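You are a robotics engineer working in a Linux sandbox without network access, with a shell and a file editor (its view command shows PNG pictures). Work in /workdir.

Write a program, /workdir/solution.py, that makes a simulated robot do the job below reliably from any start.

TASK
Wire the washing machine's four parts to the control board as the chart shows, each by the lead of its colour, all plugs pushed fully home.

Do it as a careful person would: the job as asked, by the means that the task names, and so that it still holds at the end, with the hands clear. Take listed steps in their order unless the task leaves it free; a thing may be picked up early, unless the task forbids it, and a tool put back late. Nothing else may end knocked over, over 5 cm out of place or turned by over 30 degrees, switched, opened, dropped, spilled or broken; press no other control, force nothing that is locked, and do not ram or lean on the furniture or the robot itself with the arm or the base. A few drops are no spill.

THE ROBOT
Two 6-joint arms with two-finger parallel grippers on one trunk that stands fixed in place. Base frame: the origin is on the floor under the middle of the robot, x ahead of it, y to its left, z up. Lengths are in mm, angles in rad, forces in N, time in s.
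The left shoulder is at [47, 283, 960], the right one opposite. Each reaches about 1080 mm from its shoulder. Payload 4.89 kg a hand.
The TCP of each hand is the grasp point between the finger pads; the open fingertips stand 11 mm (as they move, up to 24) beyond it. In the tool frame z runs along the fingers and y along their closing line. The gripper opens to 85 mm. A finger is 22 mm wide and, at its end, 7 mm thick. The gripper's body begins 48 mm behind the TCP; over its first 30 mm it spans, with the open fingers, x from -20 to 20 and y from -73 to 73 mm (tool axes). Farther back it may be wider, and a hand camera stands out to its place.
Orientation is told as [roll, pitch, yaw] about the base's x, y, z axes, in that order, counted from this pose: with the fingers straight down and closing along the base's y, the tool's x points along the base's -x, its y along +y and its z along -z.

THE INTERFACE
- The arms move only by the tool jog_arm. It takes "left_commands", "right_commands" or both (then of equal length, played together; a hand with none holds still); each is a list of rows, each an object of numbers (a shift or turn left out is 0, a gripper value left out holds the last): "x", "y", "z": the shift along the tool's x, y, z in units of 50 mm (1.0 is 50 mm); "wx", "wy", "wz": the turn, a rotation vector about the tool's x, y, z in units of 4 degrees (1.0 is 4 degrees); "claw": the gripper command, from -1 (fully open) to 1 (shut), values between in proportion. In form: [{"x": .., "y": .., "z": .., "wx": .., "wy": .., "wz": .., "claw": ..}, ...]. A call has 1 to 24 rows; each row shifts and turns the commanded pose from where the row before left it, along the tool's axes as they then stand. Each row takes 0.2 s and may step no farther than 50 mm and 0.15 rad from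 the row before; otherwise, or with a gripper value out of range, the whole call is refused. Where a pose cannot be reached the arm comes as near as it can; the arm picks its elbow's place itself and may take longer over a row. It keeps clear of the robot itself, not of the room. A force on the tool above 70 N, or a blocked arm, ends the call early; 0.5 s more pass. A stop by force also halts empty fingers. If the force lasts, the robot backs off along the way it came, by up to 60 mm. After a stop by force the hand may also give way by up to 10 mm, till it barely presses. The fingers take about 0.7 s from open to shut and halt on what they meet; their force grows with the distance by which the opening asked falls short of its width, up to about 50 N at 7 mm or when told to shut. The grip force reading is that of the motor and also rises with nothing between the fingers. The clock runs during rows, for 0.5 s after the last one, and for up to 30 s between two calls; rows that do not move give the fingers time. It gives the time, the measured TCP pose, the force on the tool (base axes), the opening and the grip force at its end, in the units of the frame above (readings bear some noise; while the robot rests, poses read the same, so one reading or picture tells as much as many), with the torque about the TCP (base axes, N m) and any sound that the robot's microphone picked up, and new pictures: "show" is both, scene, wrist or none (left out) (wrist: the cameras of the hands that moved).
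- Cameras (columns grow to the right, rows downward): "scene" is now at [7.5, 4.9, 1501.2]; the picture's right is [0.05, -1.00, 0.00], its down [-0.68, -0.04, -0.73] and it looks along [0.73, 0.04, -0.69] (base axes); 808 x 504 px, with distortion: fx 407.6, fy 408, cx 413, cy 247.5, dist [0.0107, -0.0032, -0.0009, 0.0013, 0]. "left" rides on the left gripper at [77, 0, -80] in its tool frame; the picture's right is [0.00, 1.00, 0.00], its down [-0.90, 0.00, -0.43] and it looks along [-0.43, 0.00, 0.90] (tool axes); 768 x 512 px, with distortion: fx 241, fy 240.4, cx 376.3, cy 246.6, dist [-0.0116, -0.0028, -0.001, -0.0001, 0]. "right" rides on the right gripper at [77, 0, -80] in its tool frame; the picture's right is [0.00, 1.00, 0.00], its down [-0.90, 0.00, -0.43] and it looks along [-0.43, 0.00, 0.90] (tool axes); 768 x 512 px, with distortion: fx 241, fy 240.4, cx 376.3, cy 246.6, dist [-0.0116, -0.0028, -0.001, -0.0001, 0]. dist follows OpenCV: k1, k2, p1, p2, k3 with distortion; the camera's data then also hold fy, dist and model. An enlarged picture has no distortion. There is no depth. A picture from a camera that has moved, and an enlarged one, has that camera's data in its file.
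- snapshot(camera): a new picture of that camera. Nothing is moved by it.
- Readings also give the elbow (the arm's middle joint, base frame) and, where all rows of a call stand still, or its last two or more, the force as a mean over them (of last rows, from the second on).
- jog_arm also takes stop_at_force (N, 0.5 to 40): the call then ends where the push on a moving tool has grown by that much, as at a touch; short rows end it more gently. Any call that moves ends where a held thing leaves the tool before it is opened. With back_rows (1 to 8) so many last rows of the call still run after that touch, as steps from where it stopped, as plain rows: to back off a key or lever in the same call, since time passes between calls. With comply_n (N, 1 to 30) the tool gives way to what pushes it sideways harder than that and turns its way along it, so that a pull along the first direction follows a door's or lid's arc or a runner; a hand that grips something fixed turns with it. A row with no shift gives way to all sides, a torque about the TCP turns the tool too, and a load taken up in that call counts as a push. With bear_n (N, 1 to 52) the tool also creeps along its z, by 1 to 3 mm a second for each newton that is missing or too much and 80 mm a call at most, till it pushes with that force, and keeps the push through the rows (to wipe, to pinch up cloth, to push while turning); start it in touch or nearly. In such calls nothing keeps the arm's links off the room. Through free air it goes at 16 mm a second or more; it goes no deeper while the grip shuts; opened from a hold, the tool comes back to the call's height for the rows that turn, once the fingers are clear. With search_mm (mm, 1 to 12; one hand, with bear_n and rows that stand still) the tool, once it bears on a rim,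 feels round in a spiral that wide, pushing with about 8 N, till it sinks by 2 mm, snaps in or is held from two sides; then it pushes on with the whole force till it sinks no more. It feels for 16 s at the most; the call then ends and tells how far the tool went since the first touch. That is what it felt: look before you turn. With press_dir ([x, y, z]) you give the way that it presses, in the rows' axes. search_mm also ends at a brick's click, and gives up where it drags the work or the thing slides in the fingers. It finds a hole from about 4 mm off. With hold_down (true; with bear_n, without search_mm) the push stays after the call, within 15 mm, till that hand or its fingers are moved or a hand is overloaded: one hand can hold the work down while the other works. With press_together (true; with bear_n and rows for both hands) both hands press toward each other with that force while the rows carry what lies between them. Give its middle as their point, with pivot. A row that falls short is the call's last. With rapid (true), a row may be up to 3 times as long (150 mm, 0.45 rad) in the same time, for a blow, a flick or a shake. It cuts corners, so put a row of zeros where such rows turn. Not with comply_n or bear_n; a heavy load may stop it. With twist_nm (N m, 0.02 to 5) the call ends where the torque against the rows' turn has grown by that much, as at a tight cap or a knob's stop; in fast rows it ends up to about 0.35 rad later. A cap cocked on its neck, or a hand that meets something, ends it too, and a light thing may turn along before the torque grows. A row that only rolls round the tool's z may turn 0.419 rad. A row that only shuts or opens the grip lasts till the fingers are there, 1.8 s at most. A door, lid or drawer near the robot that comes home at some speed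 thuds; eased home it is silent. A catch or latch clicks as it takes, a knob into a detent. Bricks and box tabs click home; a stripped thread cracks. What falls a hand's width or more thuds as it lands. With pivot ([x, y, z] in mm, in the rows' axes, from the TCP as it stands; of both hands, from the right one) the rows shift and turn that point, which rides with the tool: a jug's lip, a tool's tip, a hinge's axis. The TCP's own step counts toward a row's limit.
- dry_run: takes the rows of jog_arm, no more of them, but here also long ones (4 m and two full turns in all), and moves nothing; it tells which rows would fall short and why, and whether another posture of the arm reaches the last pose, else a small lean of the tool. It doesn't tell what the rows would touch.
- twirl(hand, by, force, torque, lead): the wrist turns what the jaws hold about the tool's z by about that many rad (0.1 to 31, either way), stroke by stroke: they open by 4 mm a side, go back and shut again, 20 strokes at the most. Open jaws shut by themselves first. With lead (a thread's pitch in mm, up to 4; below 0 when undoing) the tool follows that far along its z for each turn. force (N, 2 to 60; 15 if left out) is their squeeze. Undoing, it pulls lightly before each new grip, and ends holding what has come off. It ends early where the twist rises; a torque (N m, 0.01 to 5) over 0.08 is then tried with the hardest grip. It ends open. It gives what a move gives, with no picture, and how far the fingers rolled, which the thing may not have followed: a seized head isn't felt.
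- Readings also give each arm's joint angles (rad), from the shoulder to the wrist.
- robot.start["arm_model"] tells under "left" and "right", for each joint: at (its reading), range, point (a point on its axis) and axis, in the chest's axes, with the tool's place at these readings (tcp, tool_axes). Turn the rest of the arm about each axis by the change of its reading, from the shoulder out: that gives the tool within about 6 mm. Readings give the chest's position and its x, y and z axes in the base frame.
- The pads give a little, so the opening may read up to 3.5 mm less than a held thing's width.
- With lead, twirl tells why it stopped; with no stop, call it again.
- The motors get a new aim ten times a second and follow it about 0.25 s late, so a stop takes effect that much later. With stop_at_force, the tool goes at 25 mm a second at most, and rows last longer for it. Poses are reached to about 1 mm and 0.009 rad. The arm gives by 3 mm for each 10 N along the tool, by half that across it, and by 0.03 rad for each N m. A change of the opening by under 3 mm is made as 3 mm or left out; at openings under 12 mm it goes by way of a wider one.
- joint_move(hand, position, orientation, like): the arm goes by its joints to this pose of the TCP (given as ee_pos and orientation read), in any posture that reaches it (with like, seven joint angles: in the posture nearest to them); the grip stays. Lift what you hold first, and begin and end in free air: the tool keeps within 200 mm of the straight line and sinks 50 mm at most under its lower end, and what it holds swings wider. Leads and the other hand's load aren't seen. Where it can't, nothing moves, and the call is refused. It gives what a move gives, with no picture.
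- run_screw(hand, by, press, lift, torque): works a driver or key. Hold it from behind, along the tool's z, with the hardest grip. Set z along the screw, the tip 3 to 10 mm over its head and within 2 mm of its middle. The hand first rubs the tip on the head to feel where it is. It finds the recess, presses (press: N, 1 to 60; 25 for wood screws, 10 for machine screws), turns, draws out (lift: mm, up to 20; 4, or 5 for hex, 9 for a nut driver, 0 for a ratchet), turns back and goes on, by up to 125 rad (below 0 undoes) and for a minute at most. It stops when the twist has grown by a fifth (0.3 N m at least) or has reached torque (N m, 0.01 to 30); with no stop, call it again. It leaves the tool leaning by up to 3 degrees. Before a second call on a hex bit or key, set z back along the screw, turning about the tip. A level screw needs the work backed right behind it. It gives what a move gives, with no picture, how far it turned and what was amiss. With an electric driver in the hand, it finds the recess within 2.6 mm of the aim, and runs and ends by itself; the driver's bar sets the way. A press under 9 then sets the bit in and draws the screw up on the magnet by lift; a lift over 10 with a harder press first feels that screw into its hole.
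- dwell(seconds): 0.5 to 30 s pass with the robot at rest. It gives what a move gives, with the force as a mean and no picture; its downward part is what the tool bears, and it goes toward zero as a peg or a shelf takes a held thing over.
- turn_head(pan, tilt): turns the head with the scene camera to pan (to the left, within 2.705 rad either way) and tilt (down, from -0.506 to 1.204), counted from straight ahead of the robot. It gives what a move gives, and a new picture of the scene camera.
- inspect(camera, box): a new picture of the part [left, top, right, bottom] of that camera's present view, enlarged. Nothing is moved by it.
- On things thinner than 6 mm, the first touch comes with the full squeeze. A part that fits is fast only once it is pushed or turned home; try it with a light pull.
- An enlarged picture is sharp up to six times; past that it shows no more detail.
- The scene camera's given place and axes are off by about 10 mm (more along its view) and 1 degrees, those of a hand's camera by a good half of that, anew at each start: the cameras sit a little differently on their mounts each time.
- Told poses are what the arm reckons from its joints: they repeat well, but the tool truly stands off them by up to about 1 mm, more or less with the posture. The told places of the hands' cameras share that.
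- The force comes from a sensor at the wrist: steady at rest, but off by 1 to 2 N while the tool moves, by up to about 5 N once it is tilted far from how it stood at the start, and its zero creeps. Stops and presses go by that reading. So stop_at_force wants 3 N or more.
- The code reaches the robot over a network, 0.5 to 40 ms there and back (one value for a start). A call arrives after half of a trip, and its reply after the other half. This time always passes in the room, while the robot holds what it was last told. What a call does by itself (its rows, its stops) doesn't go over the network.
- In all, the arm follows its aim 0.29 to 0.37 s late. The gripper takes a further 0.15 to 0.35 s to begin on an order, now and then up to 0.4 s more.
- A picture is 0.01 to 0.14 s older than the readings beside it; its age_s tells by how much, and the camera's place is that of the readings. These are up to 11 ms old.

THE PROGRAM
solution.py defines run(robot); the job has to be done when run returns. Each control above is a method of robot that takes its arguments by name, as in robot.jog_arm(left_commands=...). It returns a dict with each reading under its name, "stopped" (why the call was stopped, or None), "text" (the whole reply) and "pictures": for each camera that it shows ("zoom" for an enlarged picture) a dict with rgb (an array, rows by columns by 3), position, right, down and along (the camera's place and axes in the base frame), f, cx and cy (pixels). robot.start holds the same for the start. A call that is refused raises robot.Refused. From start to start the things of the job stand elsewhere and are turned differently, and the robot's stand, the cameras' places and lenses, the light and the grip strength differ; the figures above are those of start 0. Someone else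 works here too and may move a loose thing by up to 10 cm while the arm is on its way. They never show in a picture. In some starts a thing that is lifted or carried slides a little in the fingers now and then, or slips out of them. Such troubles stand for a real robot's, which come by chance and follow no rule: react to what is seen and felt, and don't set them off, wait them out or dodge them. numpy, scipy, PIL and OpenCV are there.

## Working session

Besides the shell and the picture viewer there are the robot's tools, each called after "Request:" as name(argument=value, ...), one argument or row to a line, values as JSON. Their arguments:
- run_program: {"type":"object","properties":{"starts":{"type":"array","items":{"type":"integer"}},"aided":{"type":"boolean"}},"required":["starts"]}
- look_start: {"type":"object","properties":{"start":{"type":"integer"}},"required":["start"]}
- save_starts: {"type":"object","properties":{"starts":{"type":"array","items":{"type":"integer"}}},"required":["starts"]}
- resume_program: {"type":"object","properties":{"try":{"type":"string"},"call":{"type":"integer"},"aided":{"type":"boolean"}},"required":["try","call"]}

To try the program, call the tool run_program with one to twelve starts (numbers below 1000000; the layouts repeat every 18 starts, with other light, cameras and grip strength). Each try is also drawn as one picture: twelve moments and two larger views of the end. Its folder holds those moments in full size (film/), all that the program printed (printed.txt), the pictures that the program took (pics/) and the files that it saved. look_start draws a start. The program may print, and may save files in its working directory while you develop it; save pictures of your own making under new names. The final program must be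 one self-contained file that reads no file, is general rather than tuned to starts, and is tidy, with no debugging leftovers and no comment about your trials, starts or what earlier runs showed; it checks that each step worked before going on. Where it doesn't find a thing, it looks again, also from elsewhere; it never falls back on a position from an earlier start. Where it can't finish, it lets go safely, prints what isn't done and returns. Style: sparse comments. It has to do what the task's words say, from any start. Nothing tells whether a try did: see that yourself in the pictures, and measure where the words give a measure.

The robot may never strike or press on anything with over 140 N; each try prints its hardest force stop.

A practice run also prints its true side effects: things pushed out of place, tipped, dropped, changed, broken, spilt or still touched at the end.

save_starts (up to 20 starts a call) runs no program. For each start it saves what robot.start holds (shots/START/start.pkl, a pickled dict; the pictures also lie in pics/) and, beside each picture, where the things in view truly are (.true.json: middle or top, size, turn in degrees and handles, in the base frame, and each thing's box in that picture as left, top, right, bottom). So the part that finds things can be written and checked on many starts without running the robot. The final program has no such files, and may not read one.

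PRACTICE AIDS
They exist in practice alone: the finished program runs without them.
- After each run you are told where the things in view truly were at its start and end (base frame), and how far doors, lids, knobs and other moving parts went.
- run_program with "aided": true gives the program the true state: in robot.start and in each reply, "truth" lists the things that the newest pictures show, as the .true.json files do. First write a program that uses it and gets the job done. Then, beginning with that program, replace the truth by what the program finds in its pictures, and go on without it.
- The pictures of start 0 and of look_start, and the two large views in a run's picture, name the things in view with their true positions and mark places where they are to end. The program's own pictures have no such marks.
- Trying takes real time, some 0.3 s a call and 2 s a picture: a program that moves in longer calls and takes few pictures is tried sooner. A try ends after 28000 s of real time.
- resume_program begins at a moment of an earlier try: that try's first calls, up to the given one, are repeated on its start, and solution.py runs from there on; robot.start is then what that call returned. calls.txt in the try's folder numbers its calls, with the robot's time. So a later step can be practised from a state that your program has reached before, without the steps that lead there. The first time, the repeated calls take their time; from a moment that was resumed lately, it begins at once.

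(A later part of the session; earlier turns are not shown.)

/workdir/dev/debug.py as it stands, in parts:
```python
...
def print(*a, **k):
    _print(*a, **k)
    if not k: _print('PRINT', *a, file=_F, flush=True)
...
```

```bash
cd /workdir; md5sum solution.py; cat > dev/picsof.py <<'EOF'
import glob,sys
R=sys.argv[1]
calls=[l.split() for l in open(R+'/calls.txt')]
pc=[int(c[0]) for c in calls if c[3] in('inspect','snapshot')]
pics=sorted(f for f in glob.glob(R+'/pics/*.png') if '/000_' not in f)
m=dict(zip(pc,pics))
if len(sys.argv)>2: print(' '.join(m[int(k)] for k in sys.argv[2:]))
else: print(' '.join(f"{c[0]}:{float(c[1]):.0f}{c[3][0]}" for c in calls))
EOF
python3 dev/picsof.py runs/047_start184 | fold -w 230 | head -9
```

```text
e47b4d3809840a5c4973c16accc85858  solution.py
1:4j 2:7j 3:7i 4:12j 5:12s 6:16j 7:16s 8:20j 9:20s 10:25j 11:25s 12:29j 13:29s 14:34j 15:34s 16:34i 17:34i 18:39j 19:43j 20:43s 21:50j 22:50s 23:54j 24:54s 25:59j 26:59s 27:64j 28:64s 29:69j 30:69s 31:69i 32:70i 33:74j 34:74i 35:7
4i 36:74i 37:78i 38:78i 39:92j 40:92i 41:95j 42:95i 43:98j 44:98i 45:105j 46:106j 47:112j 48:113j 49:113i 50:115j 51:117j 52:118j 53:134j 54:145j 55:147j 56:148j 57:150j 58:154j 59:154i 60:154i 61:160j 62:160i 63:164j 64:164i 65:1
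66j 66:166i 67:170j 68:175j 69:175i 70:177j 71:179j 72:180j 73:190j 74:192j 75:193j 76:195j 77:200j 78:200i 79:200i 80:211j 81:211i 82:214j 83:214i 84:217j 85:217i 86:224j 87:225j 88:230j 89:230i 90:232j 91:234j 92:236j 93:246j 94
:248j 95:249j 96:251j 97:256j 98:256i 99:256i 100:266j 101:266i 102:269j 103:269i 104:271j 105:271i 106:276j 107:281j 108:283j 109:283i 110:285j 111:287j 112:288j 113:298j 114:300j 115:301j 116:303j 117:309j 118:309i 119:309i 120:
318j 121:318i 122:321j 123:321i 124:323j 125:323i 126:327j 127:332j 128:334j 129:334i 130:336j 131:338j 132:339j 133:350j 134:351j 135:353j 136:355j 137:360j 138:361j 139:361i 140:361i 141:364j 142:364i 143:368j 144:368i 145:370j 
146:370i 147:374j 148:376j 149:376i 150:378j 151:380j 152:382j 153:384j 154:385j 155:388j 156:388i 157:388i 158:391j 159:391i 160:394j 161:394i 162:396j 163:396i 164:402j 165:402i 166:402i 167:406j 168:406s 169:410j 170:414j 171:4
14s 172:418j 173:422j 174:422s 175:426j 176:430j 177:430s 178:434j 179:437j 180:437s 181:441j 182:444j 183:444s 184:448j 185:448i 186:448i 187:459j 188:459i 189:462j 190:462i 191:465j 192:465i 193:469j 194:474j 195:474i 196:476j 1
97:478j 198:479j 199:494j 200:497j 201:499j 202:500j 203:502j 204:507j 205:507i 206:507i 207:513j 208:513i 209:516j 210:516i 211:519j 212:519i 213:522j 214:527j 215:527i 216:529j 217:531j 218:533j 219:537j 220:538j 221:543j 222:54
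3i 223:543i 224:549j 225:549i 226:552j 227:552i 228:555j 229:555i 230:558j 231:563j 232:563i 233:565j 234:567j 235:568j 236:581j 237:581i 238:583j 239:587j 240:589j 241:591j 242:592j 243:594j 244:597j 245:608j 246:609j 247:614j 24
```

View /workdir/runs/047_start184/film.png

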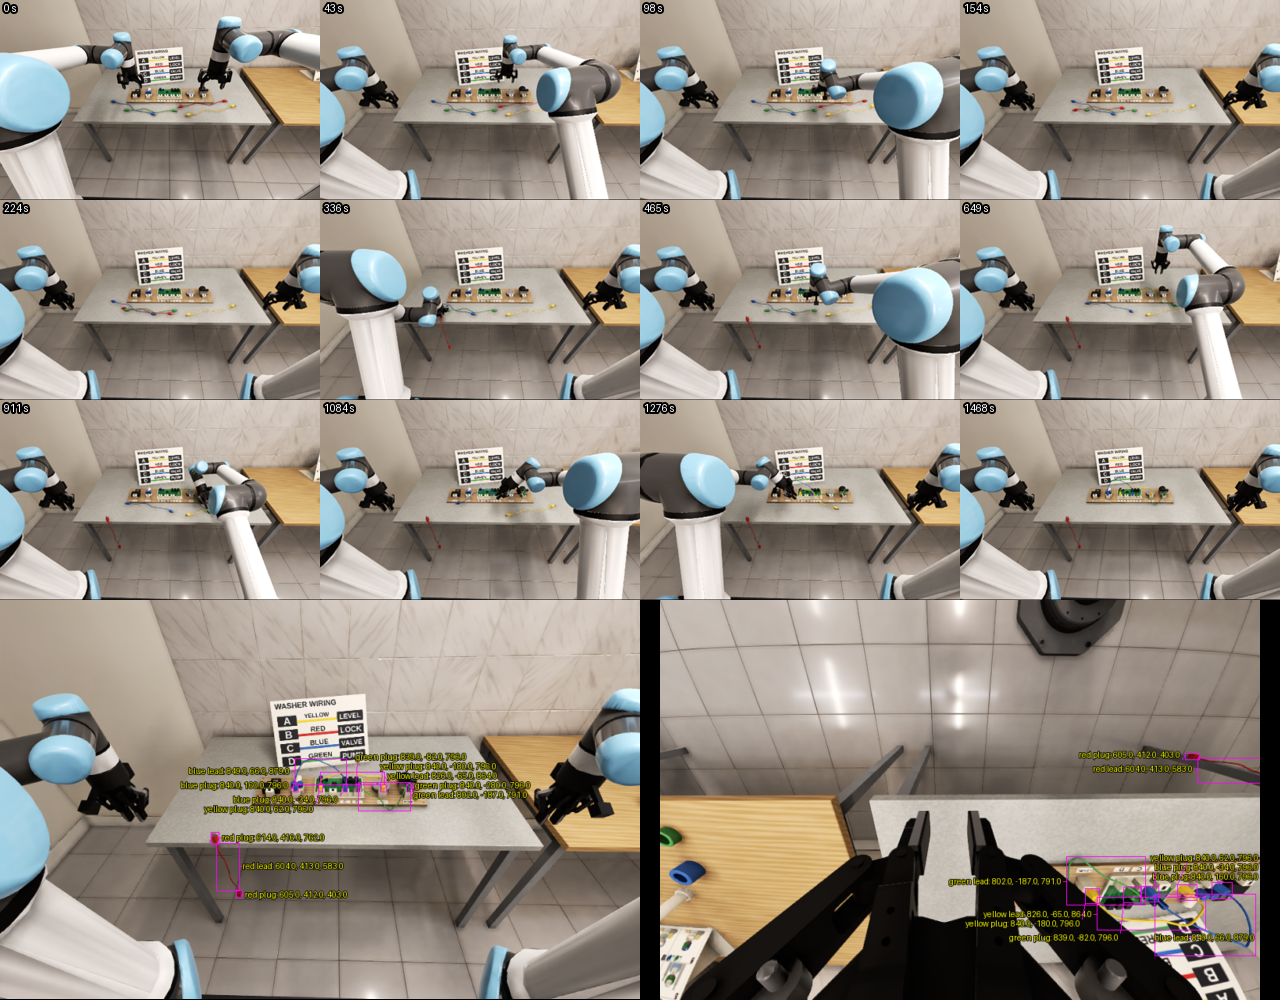

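```bash
cd /workdir; md5sum solution.py /tmp/final_v11.py; wc -l solution.py src/*.py; ls; ls -d */047_start184 047_start184 2>/dev/null; find . -maxdepth 3 -name "047_start184*"
```

```text
e47b4d3809840a5c4973c16accc85858  solution.py
e47b4d3809840a5c4973c16accc85858  /tmp/final_v11.py
  1730 solution.py
   135 src/a_geom.py
   384 src/b_vision.py
   149 src/c_arm.py
   231 src/d_cell.py
   357 src/e_plan.py
   147 src/f_look.py
   327 src/g_job.py
  3460 total
build.sh
dev
pics
runs
shots
solution.py
src
start0
v
runs/047_start184
./runs/047_start184
```

```bash
cd /workdir; cat src/a_geom.py src/c_arm.py src/d_cell.py
```

```text
"""Wires a washing machine's four parts to the control board, as the chart on the table shows.

The plugs lie flat and the sockets face up, so each plug is gripped with the hand leaning over its
cable, tipped nose down and pushed home with the hand leaning the other way.
Lengths are in mm, angles in rad, forces in N.
"""
import collections
import itertools
import math

import cv2
import numpy as np
from numpy.linalg import norm
from scipy.optimize import least_squares, linear_sum_assignment
from scipy.spatial import cKDTree
from scipy.spatial.transform import Rotation

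X, Y, Z = np.eye(3)
DEG = math.pi / 180

# Plug axes: toward the nose, across the wide side, across the thin side; origin in the body's middle.
BODY = np.array([12.0, 9.0, 7.5])
EDGE_RADIUS = 1.5
NOSE = np.array([23.2, 5.9, 4.05])
NOSE_END = np.array([25.0, 5.3, 2.0])
NOSE_TIP = NOSE_END[0]
NOSE_LENGTH = NOSE_TIP - BODY[0]

# From plug to plug: a lead lying on the table, and one that stands up from a socket.
LEAD_LENGTH = 348.0
LEAD_SPAN = 278.0

# Panel axes: away from the robot, along the row of sockets, up; origin amid the sockets' tops.
SOCKET_ROW = np.array([275.0, 170.0, 72.0, 24.0, -24.0, -72.0, -170.0, -270.0])
BOARD_SOCKETS = (2, 3, 4, 5)
PART_SOCKETS = (0, 1, 6, 7)
SOCKET_OVER_TABLE = 47.0
SOCKET_OVER_PANEL = 35.0
BENCH_HEIGHT = 750.0
PANEL_FRONT = -47.0
PANEL_END = 336.0

# A plug is carried with its middle this high over the table, and waits this far before its socket.
CARRY_HEIGHT = 80.0
GATE = -95.0
# Held this high, a lead hangs free.
HOIST_HEIGHT = 380.0

FINGER_TIP = 23.5
FINGER_HALF_WIDTH = 11.0

# Pan and tilt of the head for further looks.
GAZES = ((0.0, 0.7), (0.15, 0.6), (-0.15, 0.6), (0.0, 0.85))

# Place in the panel's axes, heading and tilt (degrees) of the left hand as it looks at the holes.
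SURVEY_POSES = ((-30, 110, 150, 180, 0), (0, 60, 110, 90, -30), (-20, 200, 110, 90, 25),
                (-30, 190, 100, 180, -25), (-10, 130, 110, 270, 0), (-30, 130, 105, 180, 5))

# Hue range in degrees and least saturation.
COLOURS = {"red": (-25, 17, 0.5), "yellow": (39, 72, 0.52), "green": (95, 165, 0.33), "blue": (205, 245, 0.4)}


class Trouble(Exception):
    """A step didn't work out."""


def unit(v):
    return v / norm(v)


def wrap(angle):
    return (angle + math.pi) % (2 * math.pi) - math.pi


def turned(rotvec):
    return Rotation.from_rotvec(rotvec).as_matrix()


def rotvec_of(matrix):
    return Rotation.from_matrix(matrix).as_rotvec()


def level(angle):
    return np.array([math.cos(angle), math.sin(angle), 0.0])


def bearing(v):
    return math.atan2(v[1], v[0])


def angle_about(axis, a, b):
    return math.atan2(axis @ np.cross(a, b), a @ b - (a @ axis) * (b @ axis))


def tool_axes(heading, tilt):
    """Hand with its camera on the side `heading`; a positive tilt swings the fingers to that side."""
    x = level(heading) * math.cos(tilt) + Z * math.sin(tilt)
    z = level(heading) * math.sin(tilt) - Z * math.cos(tilt)
    return np.column_stack([x, np.cross(z, x), z])


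def heading_of(axes):
    return math.atan2(axes[0, 1], -axes[1, 1])


class Pose:
    def __init__(self, p, R):
        self.p, self.R = np.asarray(p, float), np.asarray(R, float)

    def __matmul__(self, other):
        return Pose(self.at(other.p), self.R @ other.R)

    def at(self, local):
        return self.p + np.asarray(local, float) @ self.R.T

    def local(self, point):
        return (np.asarray(point, float) - self.p) @ self.R

    def inverse(self):
        return Pose(-self.p @ self.R, self.R.T)

    def shifted(self, by):
        return Pose(self.p + by, self.R)


def grid(a, b):
    return np.stack(np.broadcast_arrays(a[:, None], b[None, :], 0.0), -1)


def span(half, step):
    return np.arange(-half, half + step / 2, step)


def ranked(options):
    return sorted(options, key=lambda option: option[0])


class Linkage:
    """Inverse kinematics of one arm, in the posture that it starts in."""

    def __init__(self, start, name):
        model, joints = start["arm_model"][name], [0, 1, 3, 4, 5, 6]
        chest = Pose(start["chest position"], np.array(start["chest axes"]).T)
        self.rest, self.limits = np.array(model["at"])[joints], np.array(model["range"])[joints]
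        points = chest.at(np.array(model["point"])[joints])
        axes = [unit(chest.R @ model["axis"][j]) for j in joints]
        tool = chest @ Pose(model["tcp"], np.array(model["tool_axes"]).T)
        wrist = tool.p + tool.R[:, 2] * ((points[4] - tool.p) @ tool.R[:, 2])
        self.base, self.hand_length = points[0], norm(tool.p - wrist)
        self.offset, self.knuckle = (wrist - self.base) @ axes[1], (wrist - points[3]) @ axes[4]
        self.upper, self.fore = (norm(np.cross(points[k + 1] - points[k], axes[1])) for k in (1, 2))
        self.branch = np.sign(axes[4] @ np.cross(axes[1], tool.R[:, 2]))
        self.signs = np.sign([axes[0] @ Z, 1, axes[2] @ axes[1], axes[3] @ axes[1], 1, axes[5] @ tool.R[:, 2]])
        self.rest_angles = self._angles(tool)[0]

    def _angles(self, pose):
        x, _, z = pose.R.T
        wrist = pose.p - z * self.hand_length
        out = wrist - self.base
        swing = bearing(out) - math.asin(np.clip(self.offset / math.hypot(out[0], out[1]), -1, 1))
        ahead, pivot = level(swing), level(swing + math.pi / 2)
        bend_axis = self.branch * unit(np.cross(pivot, z))
        knuckle = wrist - bend_axis * self.knuckle
        forward, up = (knuckle - self.base) @ ahead, knuckle[2] - self.base[2]
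        length = math.hypot(forward, up)
        upper, fore = self.upper, self.fore
        elbow = math.acos(np.clip((length ** 2 - upper ** 2 - fore ** 2) / (2 * upper * fore), -1, 1))
        shoulder = math.atan2(forward, up) - math.atan2(fore * math.sin(elbow), upper + fore * math.cos(elbow))
        angles = [swing, shoulder, elbow, angle_about(pivot, Z, bend_axis) - shoulder - elbow,
                  angle_about(bend_axis, pivot, z), angle_about(z, bend_axis, x)]
        return np.array(angles), upper + fore - length, np.array([wrist, knuckle, knuckle - pivot * self.offset])

    def solve(self, pose):
        """Joint angles, spare reach (below 0 where the pose can't be had) and the wrist's three housings."""
        angles, spare, housings = self._angles(pose)
        middle = self.limits.mean(1)
        joints = middle + wrap(self.rest + self.signs * (angles - self.rest_angles) - middle)
        if (abs(joints - middle) > np.ptp(self.limits, axis=1) / 2 - 0.04).any() or abs(math.sin(joints[4])) < 0.3:
            spare = -1.0
        return joints, spare, housings


def hand_spheres(opening):
    """The hand as spheres (x, y, z, radius) in the tool's axes."""
    spheres = [(0, 0, -100, 42), (0, 0, -135, 42), (83, 0, -90, 19), (55, 0, -105, 10), (0, 0, -62, 20)]
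    spheres += [(-48, y, z, 10) for y in (-10, 10) for z in (-88, -118)]
    for side in (-1, 1):
        gap = opening / 2
        spheres += [(x, side * (gap + 3.5), z, 3.5) for x in (-7.5, 7.5) for z in (FINGER_TIP - 3.5, 13, 6, -1, -8)]
        spheres += [(x, side * (gap + 9), z, 4) for x in (-4, 4) for z in (6, -2)]
        spheres += [(0, side * (gap + 12), -18, 13), (0, side * (gap + 21), -38, 17),
                    (0, side * (gap / 4 + 43.5), -62, 20)]
    return np.array(spheres, float)


def fingertip_corners(tool):
    corners = tool.at([[side * FINGER_HALF_WIDTH, 0, FINGER_TIP] for side in (-1, 1)])
    return corners[np.argsort(corners[:, 2])]


def spin_between(a, b):
    return wrap(heading_of(b) - heading_of(a))


def between(a, b, spin, step, angle):
    rest = rotvec_of(turned(-Z * spin) @ b.R @ a.R.T)
    count = max(1, math.ceil(max(norm(b.p - a.p) / step, math.hypot(spin, norm(rest)) / angle)))
    return [Pose(a.p + (b.p - a.p) * t, turned(Z * spin * t) @ turned(rest * t) @ a.R)
            for t in np.arange(1, count + 1) / count]


def line(a, b, step):
    return between(a, b, spin_between(a.R, b.R), step, 0.09)


def through(corners, step):
    return [pose for a, b in zip(corners, corners[1:]) for pose in line(a, b, step)]


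class Arm:
    def __init__(self, robot, name):
        self.robot, self.name, self.reply = robot, name, robot.start
        self.side = 1 if name == "left" else -1
        self.linkage = Linkage(robot.start, name)
        self.aim, self.heard_snap, self.caught = self.pose, False, False

    @property
    def pose(self):
        R = Rotation.from_euler("xyz", self.reply[f"{self.name}_orientation"]).as_matrix()
        return Pose(self.reply[f"{self.name}_ee_pos"], R @ tool_axes(math.pi, 0))

    @property
    def opening(self):
        return self.reply[f"{self.name}_opening"]

    @property
    def holds_plug(self):
        return 2 * BODY[2] - 2 < self.opening < 2 * BODY[1] + 2

    def send(self, rows, **options):
        self.reply = self.robot.jog_arm(**{f"{self.name}_commands": rows}, **options)
        self.heard_snap |= any(told.startswith("heard") and ("snap" in told or "click" in told)
                               for told in self.reply["text"].splitlines())
        if self.reply["stopped"]:
            self.aim = self.pose
        return not self.reply["stopped"]

    def follow(self, poses, **options):
        for first in range(0, len(poses), 24):
            rows = []
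            for pose in poses[first:first + 24]:
                step = self.aim.inverse() @ pose
                values = np.r_[step.p / 50, rotvec_of(step.R) / (4 * DEG)]
                rows.append(dict(zip(("x", "y", "z", "wx", "wy", "wz"), map(float, values))))
                self.aim = pose
            if not self.send(rows, **options):
                return False
        return True

    def travel(self, poses, **options):
        """Follows poses through free air and comes to rest; further steps count from where the tool then is."""
        went = self.follow(poses + poses[-1:] * 2, **options)
        self.aim = self.pose
        return went

    def feel_along(self, poses, force):
        """Follows the poses, but at a tug goes back to where it began."""
        start = self.aim
        self.caught = not self.travel(poses, stop_at_force=force)
        if self.caught:
            passed = poses[:np.argmin([norm(pose.p - self.aim.p) + 100 * norm(pose.R - self.aim.R) for pose in poses])]
            self.travel(through([self.aim] + passed[::-1] + [start], 18.0), stop_at_force=force + 6)
        return not self.caught

    def press_down(self, force, rows=5, **options):
        self.send([{}] * rows, bear_n=force, press_dir=[float(v) for v in self.aim.R.T @ -Z], **options)
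        self.aim = self.pose

    def open_to(self, opening):
        self.send([{"claw": float(1 - opening / 42.5)}])

    def shut(self):
        self.open_to(0)
        return self.opening


class Cell:
    """The robot's cameras, and what they have shown of the panel and the chart."""

    def __init__(self, robot):
        self.robot = robot
        self.arms = [Arm(robot, "left"), Arm(robot, "right")]
        self.lenses = {name: View(picture) for name, picture in robot.start["pictures"].items()}
        self.brackets = {arm.name: arm.pose.inverse() @ self.lenses[arm.name].told for arm in self.arms}
        self.mounts = {name: np.zeros(6) for name in self.lenses}
        self.balances = {name: np.ones(3) for name in self.lenses}
        self.gazes = itertools.chain([None], itertools.cycle(GAZES))
        self.panel = self.holes = None
        self.table_edge = -900.0
        self.plugged = {}

    @property
    def table(self):
        return self.panel.p[2] - SOCKET_OVER_TABLE

    @property
    def cruise(self):
        """A height at which the hand passes over everything; plugged leads arch up high."""
        return (BENCH_HEIGHT if self.panel is None else self.table) + (225 if self.plugged else 160)

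    def socket(self, index):
        return Pose(self.holes[index], self.panel.R)

    def snapshot(self, camera):
        return View(self.robot.snapshot(camera=camera)["pictures"][camera], self.mounts[camera], self.balances[camera])

    def zoom(self, camera, points, margin):
        lens = self.lenses[camera]
        for arm in self.arms:
            if arm.name == camera:
                lens.told = arm.pose @ self.brackets[camera]
        around = np.reshape(points, (-1, 1, 3)) + margin * np.vstack([np.eye(3), -np.eye(3)])
        pixels = lens.remount(self.mounts[camera]).project(around.reshape(-1, 3))
        low, high = pixels.min(0), pixels.max(0)
        size = lens.size * np.clip(((high - low) / lens.size).max(), 1 / 6, 0.95)
        corner = np.clip((low + high - size) / 2, 0, lens.size - size)
        reply = self.robot.inspect(camera=camera, box=[int(v) for v in (*corner, *(corner + size))])
        return View(reply["pictures"]["zoom"], self.mounts[camera], self.balances[camera])

    def obstacles(self):
        """Boxes (u0, u1, v0, v1, top) in the panel's axes: table, panel, board, parts, chart, sockets, plugs."""
        boxes = [(self.table_edge, 900, -1500, 1500, -SOCKET_OVER_TABLE),
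                 (PANEL_FRONT, 122, -PANEL_END, PANEL_END, -SOCKET_OVER_PANEL),
                 (-23, 105, -96, 96, -22), (65, 105, -96, 96, 2), (135, 900, -1500, 1500, 330)]
        for k, v in enumerate(SOCKET_ROW):
            boxes.append((-12, 12, v - 15, v + 15, 0))
            if k in PART_SOCKETS:
                boxes.append((14, 115, v - 38, v + 38, 2))
            if k in self.plugged:
                boxes += [(-9, 9, v - 7.5, v + 7.5, 25), (-4, 4, v - 4, v + 4, 36)]
        return np.array(boxes, float)

    def clearance(self, centres, radii):
        if self.panel is None:
            return (centres[:, 2] - radii).min() - BENCH_HEIGHT - 2 * SOCKET_OVER_TABLE
        u, v, z = self.panel.local(centres).T[..., None]
        u0, u1, v0, v1, top = self.obstacles().T
        gaps = np.stack([np.maximum(u0 - u, u - u1), np.maximum(v0 - v, v - v1), z - top])
        return (norm(np.maximum(gaps, 0), axis=0).min(1) - radii).min()

    def spare_reach(self, arm, pose, spheres, margin):
        """The arm's spare reach at a pose; below 0 where it can't get there or comes too near to something."""
        _, spare, housings = arm.linkage.solve(pose)
        if spare < 0:
            return -1.0
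        centres, radii = np.vstack([pose.at(spheres[:, :3]), housings]), np.r_[spheres[:, 3], 62, 62, 62]
        return -1.0 if self.clearance(centres, radii) < margin else spare

    def passable(self, arm, poses, spheres, margin):
        jumps = np.diff([arm.linkage.solve(pose)[0] for pose in poses], axis=0)
        return abs(jumps).max() < 1 and all(self.spare_reach(arm, pose, spheres, margin) > 2 for pose in poses[1:])

    def leg(self, arm, a, b, margin):
        short = spin_between(a.R, b.R)
        for spin in (short, short - math.copysign(2 * math.pi, short)):
            poses = between(a, b, spin, 36.0, 0.13)
            if self.passable(arm, [a] + poses, hand_spheres(arm.opening), margin):
                return poses
        return None

    def route(self, arm, goal):
        def stations(pose):
            for pull, upright in itertools.product((0, 60, 140), (False, True)):
                place = np.r_[pose.p[:2] + pull * unit(arm.linkage.base[:2] - pose.p[:2]), max(self.cruise, pose.p[2])]
                yield Pose(place, tool_axes(heading_of(pose.R), 0) if upright else pose.R)

        ups = enumerate(self.leg(arm, arm.aim, station, -3) for station in stations(arm.aim))
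        downs = enumerate((station, self.leg(arm, station, goal, 0)) for station in stations(goal))
        for _, up, (station, down) in ranked((i + j, a, b) for (i, a), (j, b) in itertools.product(ups, downs)):
            across = up and down and self.leg(arm, up[-1], station, 8)
            if across:
                return up + across + down
        return None

    def fly(self, arm, goal, beyond=None):
        poses = self.route(arm, goal)
        if poses is not None:
            poses += line(goal, beyond, 15.0) if beyond else []
            arm.caught = not (arm.feel_along(poses, 25) if arm.caught else arm.travel(poses))
        if poses is None or arm.caught:
            raise Trouble(f"the {arm.name} hand can't get to {np.round(goal.p)}")

    def park(self, arm):
        place = Pose([500, arm.side * 520, BENCH_HEIGHT + 250], tool_axes(math.pi, 0))
        if norm(arm.aim.p - place.p) > 10:
            self.fly(arm, place)

    def use(self, arm):
        self.park(self.arms[arm.side > 0])

    def within_reach(self, arm, pose):
        for _ in range(40):
            if arm.linkage.solve(pose)[1] > 20:
                break
            pose = pose.shifted(np.r_[10 * unit(arm.linkage.base[:2] - pose.p[:2]), 0])
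        return pose

    def even_out_colours(self, camera, view):
        spots = self.panel.at(grid(np.arange(-150, -60, 3.0), span(300, 3.0)) - Z * SOCKET_OVER_TABLE)
        grey = np.median(view.sample(spots)[view.sees(spots)], axis=0) / view.balance
        self.balances[camera] = grey.mean() / grey

    def find_panel(self):
        bench = Pose([850, 0, BENCH_HEIGHT + SOCKET_OVER_TABLE], np.eye(3))
        for gaze in itertools.islice(self.gazes, len(GAZES)):
            if gaze is not None:
                self.lenses["scene"] = View(self.robot.turn_head(pan=gaze[0], tilt=gaze[1])["pictures"]["scene"])
            view = self.zoom("scene", [bench.at([u, v, 0]) for u in (-150, 150) for v in (-450, 450)], 30)
            row = find_socket_row(view, bench, 250, 620, 18 * DEG, 0.09, 1.2)
            if row is not None:
                self.panel, self.holes = Pose(along_sight(view, row.p, Z, bench.p), row.R), None
                return
        raise Trouble("the panel isn't in sight")

    def adjust(self, sightings):
        names = [arm.name for arm in self.arms]

        def errors(x):
            holes, mounts = x[12:].reshape(-1, 3), dict(zip(names, x[:12].reshape(2, 6)))
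            misses = [ray_miss(view.remount(mounts[name]), pixel, holes[k]) for name, view, k, pixel in sightings]
            offsets = holes - holes.mean(0)
            row = (offsets - np.outer(SOCKET_ROW - SOCKET_ROW.mean(), level(bearing(SOCKET_ROW @ offsets)))).ravel()
            return np.concatenate(misses + [mount_prior(m) for m in mounts.values()] + [row])

        guess = np.concatenate([self.mounts[name] for name in names] + [self.holes.ravel()])
        x = least_squares(errors, guess, loss="soft_l1").x
        self.mounts.update(zip(names, x[:12].reshape(2, 6)))
        self.holes = x[12:].reshape(-1, 3)
        along = level(bearing(SOCKET_ROW @ (self.holes - self.holes.mean(0))))
        middle = self.holes.mean(0) - along * SOCKET_ROW.mean()
        self.panel = Pose(middle, np.column_stack([np.cross(along, Z), along, Z]))

    def survey(self):
        """Looks at the holes from all round with both hands; returns the pictures of the labels."""
        sightings, labels = [], {}
        for arm in self.arms:
            s, seen = arm.side, 0
            for u, v, up, heading, tilt in SURVEY_POSES:
                axes = self.panel.R @ tool_axes(s * heading * DEG, tilt * DEG)
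                self.fly(arm, self.within_reach(arm, Pose(self.panel.at([u, s * v, up]), axes)))
                view = self.snapshot(arm.name)
                if self.holes is None:
                    found = find_socket_row(view, self.panel, 90, 380, 5 * DEG, 0.24, 0.8)
                    found = found and (find_socket_row(view, found, 30, 330, 2 * DEG, 0.06, 0.8) or found)
                    if found is None:
                        continue
                    self.panel, self.holes = found, found.at(np.outer(SOCKET_ROW, Y))
                pixels = {k: find_hole(view, self.socket(k), 14) for k in range(len(SOCKET_ROW))}
                new = [(arm.name, view, k, pixel) for k, pixel in pixels.items() if pixel is not None]
                if not seen and new:
                    self.even_out_colours(arm.name, view)
                sightings += new
                seen += len(new)
                if len(sightings) >= 4:
                    self.adjust(sightings)
            if seen < 10:
                raise Trouble(f"the {arm.name} camera doesn't show the sockets")
            for pair in ((0, 1), (2, 3)) if s > 0 else ((4, 5), (6, 7)):
                spots = {k: self.socket(k).shifted(self.panel.R @ [-33, 0, -SOCKET_OVER_PANEL]) for k in pair}
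                view = self.zoom(arm.name, [spot.p for spot in spots.values()], 30)
                for k, spot in spots.items():
                    labels[k] = view.sample(spot.at(-grid(span(10, 1 / 3), span(22, 1 / 3)))).max(-1)
            self.park(arm)
        return labels

    def align_scene_camera(self):
        view = self.zoom("scene", self.holes, 60)
        self.even_out_colours("scene", view)
        row = find_socket_row(view, self.panel, 70, 360, 4 * DEG, 0.09, 1.2)
        if row is None:
            raise Trouble("the head camera doesn't show the sockets")
        pixels = view.project(row.at(np.outer(SOCKET_ROW, Y)))
        for _ in range(2):
            def errors(mount):
                misses = [ray_miss(view.remount(mount), p, hole) for p, hole in zip(pixels, self.holes)]
                return np.concatenate(misses + [mount_prior(mount)])

            self.mounts["scene"] = least_squares(errors, self.mounts["scene"], loss="soft_l1").x
            view.remount(self.mounts["scene"])
            exact = [find_hole(view, self.socket(k), 6) for k in range(len(SOCKET_ROW))]
            pixels = [p if e is None else e for p, e in zip(pixels, exact)]

    def find_table_edge(self):
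        """Notes how far the table reaches toward the robot, from where its top gives way to its darker side."""
        us = np.arange(-400, -100, 1.0)
        places = self.panel.at(grid(us, span(300, 3.0)) - Z * SOCKET_OVER_TABLE)
        shades = np.median(self.zoom("scene", places[::299, ::200], 10).sample(places).mean(-1), axis=1)
        steps = abs(np.gradient(cv2.GaussianBlur(shades[:, None], (0, 0), 2)[:, 0]))
        self.table_edge = us[np.nonzero(steps > 0.6 * steps.max())[0][-1]] - 2

    def read_wiring(self, labels):
        for middle, half in ((0, 300), (120, 250), (-120, 250), (0, 480)):
            corners = [self.panel.at([u, middle + v, z]) for u, z in ((150, -30), (330, 240)) for v in (-half, half)]
            rows = read_chart(self.zoom("scene", corners, 0))
            if len(rows) < len(COLOURS):
                continue
            columns = []
            for side, sockets in enumerate((BOARD_SOCKETS, PART_SOCKETS)):
                likeness = np.array([[text_likeness(rows[c][side], labels[k]) for k in sockets] for c in COLOURS])
                order = linear_sum_assignment(-likeness)
                if likeness[order].mean() > 0.6:
                    columns.append([sockets[k] for k in order[1]])
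            if len(columns) == 2:
                return dict(zip(COLOURS, zip(*columns)))
        raise Trouble("the chart can't be read")
```

```bash
cd /workdir; cat src/e_plan.py
```

```text
def rolled(degrees):
    return Pose(np.zeros(3), plug_axes(0, 0, degrees * DEG))


def stance_of(plug):
    """The plug's axes, turned so that the fingers close along y and come from z, and its width between them."""
    nose = plug.R[:, 0]
    upright = abs(nose[2]) > 0.75
    roll = max((0, 90, 180, 270), key=lambda roll: (plug @ rolled(roll)).R[:, 2] @ (-X if upright else Z))
    stance = plug @ rolled(roll)
    if not upright:
        # The closing fingers turn a plug straight by this much.
        stance = stance @ rolled(np.clip(angle_about(nose, stance.R[:, 2], Z) / DEG, -22, 22))
    return stance, 2 * BODY[2 if roll % 180 else 1]


class Grasp:
    """A way to take a plug, with the hand leaning over its cable; `grip` is the plug in the tool's axes."""

    def __init__(self, arm, stance, width, lean, rise, flipped=False):
        way = -1 if flipped else 1
        R = tool_axes(math.pi * flipped, way * lean * DEG)
        # The fingertip's rear corner dips beside the body; its front corner leaves room for a cable under it.
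        corner = np.array([BODY[0] - 6 - 2 * FINGER_HALF_WIDTH * math.cos(lean * DEG), 0,
                           rise + width / 2 - BODY[1] - BODY[2]])
        tool = Pose(corner + R @ [way * FINGER_HALF_WIDTH, 0, -FINGER_TIP], R)
        self.arm, self.width, self.opening = arm, width, width + 12
        self.kind = (arm.name, lean, flipped)
        self.pose, self.grip = stance @ tool, tool.inverse() @ rolled(0 if width > BODY[1] + BODY[2] else 90)
        self.away = Z if abs(stance.R[2, 0]) < 0.5 else -self.pose.R[:, 2]


def holding_spheres(grip):
    width = 2 * (BODY @ abs(grip.R[1]))
    return np.vstack([hand_spheres(width), np.r_[grip.p, 7], np.r_[grip.at(X * 20), 4]])


def seat_pose(socket, way):
    wide = socket.R[:, 0] * way
    return Pose(socket.p + Z * BODY[0], np.column_stack([-Z, wide, np.cross(-Z, wide)]))


def reach_cost(spare):
    return max(0.0, 1 - spare / 50) ** 2


def lane_points(start, lane, end, count):
    corners = np.array([start[:2], (lane, 0.7 * start[1] + 0.3 * end[1]), (lane, end[1]), end[:2]])
    lengths = np.r_[0, np.cumsum(norm(np.diff(corners, axis=0), axis=1) + 1e-6)]
    count = max(count, math.ceil(lengths[-1] / 18))
    return np.column_stack([np.interp(np.arange(1, count + 1) / count * lengths[-1], lengths, c) for c in corners.T])


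def within(points, centre, radius):
    offsets = points - centre
    return centre + offsets * np.minimum(1, radius / (norm(offsets, axis=-1, keepdims=True) + 1e-6))


def trail(points, tail, last_reach):
    """The track of a lead's far plug as the near one passes the points, and by how much the lead is shoved."""
    track, shove, slack = [tail], 0.0, max(LEAD_LENGTH - 20 - norm(points[0] - tail), 0)
    for point, reach in zip(points, np.linspace(LEAD_LENGTH, last_reach, len(points))):
        shove = max(shove, reach - slack - norm(track[-1] - point))
        track.append(within(track[-1], point, reach))
    return np.array(track), shove


# `goal` is a socket's index or a pose on the table, `way` the tool's poses from the grasp to just short of it.
Move = collections.namedtuple("Move", "cost grasp goal way")
NO_MOVE = Move(math.inf, None, None, None)
Crossing = collections.namedtuple("Crossing", "upper lower place")


def cheapest(*moves):
    return min(moves, key=lambda move: move.cost)


class Planner(Cell):
    """Chooses grasps and ways. The leads are springy, so they are pulled rather than shoved or twisted."""

    def __init__(self, robot):
        super().__init__(robot)
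        self.wiring, self.leads, self.other_leads, self.other_plugs, self.crossings = {}, {}, {}, {}, []
        self.on_panel, self.prospects = {}, {}
        self.setbacks = collections.Counter()

    def anchor(self, colour):
        return next((k for k in self.wiring[colour] if k in self.plugged), None)

    def free_sockets(self, colour):
        return [k for k in self.wiring[colour] if k not in self.plugged]

    def crossings_of(self, colour):
        return [crossing for crossing in self.crossings if colour in (crossing.upper, crossing.lower)]

    def covered(self, colour):
        return any(crossing.lower == colour for crossing in self.crossings)

    def outward(self, socket):
        """The way along the row from the lead's other socket to this one; the hand leans that way."""
        partner = next(sum(pair) - socket for pair in self.wiring.values() if socket in pair)
        return np.sign(SOCKET_ROW[socket] - SOCKET_ROW[partner])

    def leans_inward(self, pose, socket):
        return pose.R[:, 2] @ self.panel.R[:, 1] * self.outward(socket) > 0.2

    def stoop_cost(self, pose, socket):
        """A hand that leans low over the next plug catches that plug's lead on the way out."""
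        lean = -pose.R[:, 2] @ self.panel.R[:, 1]
        over_plug = any(0 < (SOCKET_ROW[k] - SOCKET_ROW[socket]) * np.sign(lean) < 60 for k in self.plugged)
        return over_plug * np.clip((abs(lean) - math.sin(39 * DEG)) * 30, 0, 3)

    def hindrance(self, colour):
        """How much the lead, once wired, is in the way of the knuckles and the camera at the other free sockets."""
        own, total = SOCKET_ROW[list(self.wiring[colour])], 0
        for k in set(range(len(SOCKET_ROW))) - set(self.plugged) - set(self.wiring[colour]):
            knuckle, camera = SOCKET_ROW[k] + self.outward(k) * np.array([60, 140])
            total += (own.min() < knuckle < own.max()) + 2 * (abs(own - camera).min() < 25)
        return total

    def place(self, pose):
        return self.panel.local(pose.p)[:2]

    def lying(self, place, yaw):
        return self.panel @ Pose([*place, BODY[2] - SOCKET_OVER_TABLE], plug_axes(yaw, 0, 0))

    def dragged(self, plug, along, place, now_along):
        """How a plug comes to lie at another place; it keeps its side up and its angle to the lead's chord."""
        if abs(plug.R[2, 0]) > 0.75:
            return self.lying(place, now_along)
        bend = np.clip(wrap(bearing(self.panel.R.T @ plug.R[:, 0]) - along), -50 * DEG, 50 * DEG)
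        flat = self.lying(place, now_along + bend)
        return flat if abs(plug.R[2, 2]) > abs(plug.R[2, 1]) else flat.shifted(Z * (BODY[1] - BODY[2])) @ rolled(90)

    def sprung(self, anchor, angle):
        """How the free plug comes to lie when its lead points that way from the socket."""
        place = (Y * SOCKET_ROW[anchor] + level(angle) * LEAD_SPAN)[:2]
        return self.lying(place, angle + math.copysign(12 * DEG, angle))

    def crowding(self, colour, plug):
        """0 where the fingers' places beside the plug are free, 1 where a cable lies there, more for a plug."""
        spots = self.panel.local(plug.at([[x, 0, 0] for x in (-12, 0)]))[:, :2]
        cable, body = (others[colour].query(spots)[0].min() for others in (self.other_leads, self.other_plugs))
        return float(np.clip((34 - cable) / 12, 0, 1) + 4 * np.clip((38 - body) / 10, 0, 1))

    def place_cost(self, colour, plug):
        u, v = self.place(plug)
        on_panel = np.clip(min(u - PANEL_FRONT + 45, PANEL_END + 45 - abs(v)) / 12, 0, 3)
        return self.crowding(colour, plug) + on_panel + max(0, self.table_edge + 65 - u) / 12

    def trail_cost(self, colour, track, shove):
        """A plug that is dragged along pushes other leads about, and hooks those that its own lead crosses."""
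        steps = norm(np.diff(track, axis=0), axis=1)
        brushed = steps @ (self.other_leads[colour].query(track[1:])[0] < 12)
        hooks = any(steps.sum() > norm(crossing.place - track[0]) for crossing in self.crossings_of(colour))
        return min(brushed / 150, 0.8) + 1.5 * hooks + max(0, shove - 35) / 20

    def grasps(self, colour, plug, leans, flips=(False,)):
        """Grasps that an arm can make, each with its cost; the first lean is the best."""
        found, rise = [], 5.5 if self.crowding(colour, plug) > 0.3 else 2.5
        stance, width = stance_of(plug)
        for arm, lean, flipped in itertools.product(self.arms, leans, flips):
            for higher in (0, 3, 6):
                grasp = Grasp(arm, stance, width, lean, rise + higher, flipped)
                spheres = hand_spheres(grasp.opening)
                spare = min(self.spare_reach(arm, grasp.pose.shifted(grasp.away * up), spheres, 0.5) for up in (0, 70))
                if spare > 8:
                    cost = reach_cost(spare) + abs(lean - leans[0]) / 30 + higher / 6
                    found.append((cost + self.setbacks[colour, grasp.kind], grasp))
                if spare > 8 or rise + higher > 8 or arm.linkage.solve(grasp.pose)[1] < 8:
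                    break
        return found

    def front_grasps(self, socket, gap):
        """Grasps on a plug that stands in its socket; from the front the hand keeps clear of the arching leads."""
        plug = seat_pose(self.socket(socket), 1).shifted(Z * gap)
        options = [(cost - grasp.arm.side * grasp.pose.p[1] / 500, grasp)
                   for cost, grasp in self.grasps(self.plugged[socket], plug, (35, 45, 28, 55))]
        return [grasp for _, grasp in ranked(options)]

    def at_gate(self, home):
        return home.shifted(self.panel.R[:, 0] * GATE + Z * (CARRY_HEIGHT - SOCKET_OVER_TABLE - BODY[0]))

    def homes(self, colour, arm, grip, target):
        twisted = 0.8 + self.hindrance(colour)
        for way in (1, -1):
            pose = seat_pose(self.socket(target), way) @ grip.inverse()
            backed_off = pose.shifted(-35 * pose.R[:, 2])
            spare = min(self.spare_reach(arm, p, hand_spheres(30), 0.3) for p in (pose, backed_off))
            if spare > 4:
                cost = reach_cost(spare) + twisted * self.leans_inward(pose, target)
                yield cost + self.stoop_cost(pose, target), pose

    def insertions(self, colour, plug, target):
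        grasps = self.grasps(colour, plug, (58, 64, 52, 46, 40, 34))
        grasps += [(cost + 2.5, grasp) for cost, grasp in self.grasps(colour, plug, (36, 42, 30), (True,))]
        return ranked((cost + extra + (spin_between(grasp.pose.R, home.R) / 2) ** 2, grasp, home)
                      for cost, grasp in grasps for extra, home in self.homes(colour, grasp.arm, grasp.grip, target))

    def prospect(self, colour, anchor, angle):
        """The cost of the lead's second plug if the lead comes to point that way from its first socket."""
        total, target = 3.0 * (angle * self.outward(anchor) > 0), sum(self.wiring[colour]) - anchor
        for step in (math.floor(angle / (5 * DEG)), math.ceil(angle / (5 * DEG))):
            if (anchor, step) not in self.prospects:
                options = self.insertions(colour, self.sprung(anchor, step * 5 * DEG), target)
                self.prospects[anchor, step] = min([option[0] for option in options] + [8.0])
            total += self.prospects[anchor, step] / 2
        return total + self.place_cost(colour, self.sprung(anchor, angle))

    def best_lane(self, colour, plug, tail, target):
        if tail is None:
            return 0.0, GATE
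        found, socket = [], np.array([0, SOCKET_ROW[target]])
        for lane in np.arange(GATE, self.table_edge + 35, -24):
            track, shove = trail(lane_points(self.place(plug), lane, socket, 16), self.place(tail), LEAD_SPAN)
            cost = self.trail_cost(colour, track, shove)
            found.append((cost + (self.prospect(colour, target, bearing(track[-1] - socket)) if cost < 5 else 8), lane))
        return min(found)

    def wirings(self, colour, plug, tail, limit):
        found = []
        for target in self.free_sockets(colour):
            cost, lane = self.best_lane(colour, plug, tail, target)
            cost += self.crowding(colour, plug)
            for extra, grasp, home in self.insertions(colour, plug, target) if cost < limit else ():
                twists = tail is not None and self.leans_inward(home, target)
                found.append((cost + extra + 4 * twists, grasp, target, home, lane))
        return ranked(option for option in found if option[0] < limit)

    def lifted(self, start, grip):
        u, v, z = self.panel.local((start @ grip).p)
        forward = min(GATE - u, 0) if u < PANEL_FRONT or abs(v) < PANEL_END else 0
        up = start.shifted(Z * max(CARRY_HEIGHT - SOCKET_OVER_TABLE - z, 0))
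        away = up.shifted(self.panel.R[:, 0] * forward)
        return [start, away] if u < PANEL_FRONT else [start, up, away]

    def carry_way(self, colour, arm, start, grip, lane, goal):
        lift = through(self.lifted(start, grip), 12.0)
        turns = len(line(Pose(goal.p, start.R), goal, 1.0))
        points = lane_points(self.place(lift[-1] @ grip), lane, self.place(goal @ grip), turns)
        if self.anchor(colour) is not None:
            points = within(points, np.array([0, SOCKET_ROW[self.anchor(colour)]]), LEAD_SPAN + 2)
        heights = np.linspace((lift[-1] @ grip).p[2], self.table + CARRY_HEIGHT, len(points)) - self.panel.p[2]
        axes = [pose.R for pose in line(Pose(np.zeros(3), start.R), Pose(X * (len(points) - 1e-6), goal.R), 1.0)]
        poses = lift + [Pose(self.panel.at([*point, z]) - R @ grip.p, R) for point, z, R in zip(points, heights, axes)]
        return poses if self.passable(arm, [start] + poses, holding_spheres(grip), 1) else None

    def hoist_way(self, colour, arm, start, grip, lane, goal):
        """Tool poses that lift a lead off the panel till it hangs free and lay it out straight, or None."""
        def outstretched(R, tilt):
            return turned(-self.panel.R[:, 1] * max(tilt - math.asin(R[:, 2] @ self.panel.R[:, 0]), 0)) @ R

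        corners, nose = self.lifted(start, grip), (goal @ grip).R[:, 0]
        foot = goal.p - nose * HOIST_HEIGHT
        rising = foot + (corners[-1].p - foot) * [0.7, 0.7, 0] + Z * 0.7 * HOIST_HEIGHT
        for tilt in np.array([0, 25, 50]) * DEG:
            up = [Pose(place, outstretched(start.R, tilt)) for place in (rising, foot + Z * HOIST_HEIGHT)]
            down = [Pose(foot + HOIST_HEIGHT * (Z * math.cos(a) + nose * math.sin(a)),
                         outstretched(goal.R, tilt * math.cos(a))) for a in np.linspace(0, 80 * DEG, 5)]
            poses = through(corners + up + down, 25.0)
            if self.passable(arm, [start] + poses, holding_spheres(grip), 1):
                return poses
        return None

    def resting_places(self, colour, plug, tail):
        anchor, found = self.anchor(colour), []
        if anchor is not None:
            side = np.sign(SOCKET_ROW[self.free_sockets(colour)[0]] - SOCKET_ROW[anchor])
            for angle in side * np.arange(107.5, 140, 5) * DEG:
                cost = self.prospect(colour, anchor, angle) + self.setbacks[colour, round(angle, 2)]
                found.append((cost, self.lying(self.place(self.sprung(anchor, angle)), angle)))
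            return ranked(found)
        start, end, states = self.place(plug), self.place(tail), []
        for place in itertools.product(np.arange(-100, self.table_edge + 55, -30), span(480, 40.0)):
            track, shove = trail(lane_points(start, place[0], place, 4), end, LEAD_LENGTH)
            before, after = bearing(start - end), bearing(place - track[-1])
            rest = self.dragged(plug, before, place, after)
            stays = norm(track[-1] - end) < 30
            trailed = tail if stays else self.dragged(tail, before + math.pi, track[-1], after + math.pi)
            cost = self.trail_cost(colour, track, shove) + self.place_cost(colour, rest) + norm(place - start) / 800
            states.append((cost + 2 - 2 * math.cos(after - before), rest, trailed))
        limit = 16.0
        for cost, rest, trailed in ranked(states):
            options = [option for ends in ((rest, trailed), (trailed, rest)) if cost < limit
                       for option in self.wirings(colour, *ends, limit - cost)[:1]]
            if options:
                found.append((cost + min(option[0] for option in options), rest))
                limit = min(limit, found[-1][0] + 0.3)
        return ranked(found)

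    def set_down(self, colour, arm, start, grip, rest, find_way):
        for roll in (0, 180, 90, 270):
            plug = rest @ rolled(roll)
            pose = plug.shifted(Z * (self.table + BODY @ abs(plug.R[2]) + 1 - plug.p[2])) @ grip.inverse()
            from_above = pose.R[2, 2] < -0.3 and abs(pose.R[2, 1]) < 0.2
            if from_above and self.spare_reach(arm, pose, hand_spheres(32), -1) > 8:
                way = find_way(colour, arm, start, grip, self.place(rest)[0], pose)
                if way:
                    return pose, way
        return None

    def direct_move(self, colour, plug, tail):
        for cost, grasp, target, home, lane in self.wirings(colour, plug, tail, 16.0):
            way = self.carry_way(colour, grasp.arm, grasp.pose, grasp.grip, lane, self.at_gate(home))
            if way:
                return Move(cost, grasp, target, way)
        return NO_MOVE

    def shifting_move(self, colour, plug, places, find_way):
        grasps = self.grasps(colour, plug, (15, 0, 35, 55), (False, True))
        for cost, grasp, rest in ranked((a + b, grasp, rest) for a, grasp in grasps for b, rest in places):
            landing = self.set_down(colour, grasp.arm, grasp.pose, grasp.grip, rest, find_way)
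            if landing:
                return Move(self.crowding(colour, plug) + cost, grasp, *landing)
        return NO_MOVE

    def laid_out_places(self, colour, plug):
        found, foot = [], self.on_panel.get(colour, self.place(plug)[1])
        for lane, way in itertools.product((-115, -155), (1, -1)):
            rest = self.lying((lane, foot + way * HOIST_HEIGHT), way * 90 * DEG)
            lead = np.linspace((lane, foot), self.place(rest), 30)
            found.append((self.place_cost(colour, rest) + (self.other_leads[colour].query(lead)[0] < 20).mean()
                          + max(0, abs(lead[-1, 1]) - 440) / 40 - rest.R[:, 0] @ plug.R[:, 0] / 2, rest))
        return [option for option in found if option[0] < 8]

    def uncrossed_places(self, colour, plug):
        own = [(norm(crossing.place - self.place(plug)), crossing.upper) for crossing in self.crossings_of(colour)]
        if not own or min(own)[1] != colour or min(own)[0] > 240:
            return []
        length = max(min(own)[0] + 70, 180)
        distances = norm(self.leads[colour] - self.place(plug), axis=1)
        pivot = self.leads[colour][np.argmin(abs(distances - length))]
        end = np.vstack([self.leads[colour][distances < length - 40], self.place(plug)]) - pivot
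        found = []
        for swing in span(40 * DEG, 4 * DEG):
            swung = pivot + end @ turned(Z * swing)[:2, :2].T
            rest = self.lying(swung[-1], bearing(self.panel.R.T @ plug.R[:, 0]) + swing)
            apart = self.other_leads[colour].query(swung)[0]
            if apart.min() > 5:
                found.append((self.place_cost(colour, rest) + max(0, 1 - apart.min() / 20) + abs(swing), rest))
        return found

    def best_move(self, colour, plug, tail):
        """A lead that lies under another waits if it can, since it would take the other along onto the board."""
        if tail is not None and colour in self.on_panel:
            return self.shifting_move(colour, plug, self.laid_out_places(colour, plug), self.hoist_way)
        move = self.direct_move(colour, plug, tail)
        if move.cost > 1.8:
            shift = self.shifting_move(colour, plug, self.resting_places(colour, plug, tail), self.carry_way)
            move = cheapest(move, shift._replace(cost=shift.cost + 1.3 + 0.5 * self.setbacks[colour, "shifted"] ** 2))
        return move._replace(cost=move.cost + 1.5 * self.hindrance(colour) + 12 * self.covered(colour))

    def uncrossing_move(self, colour, plug):
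        move = self.shifting_move(colour, plug, self.uncrossed_places(colour, plug), self.carry_way)
        return move._replace(cost=move.cost + 3 * self.setbacks[colour, "uncrossed"])
```

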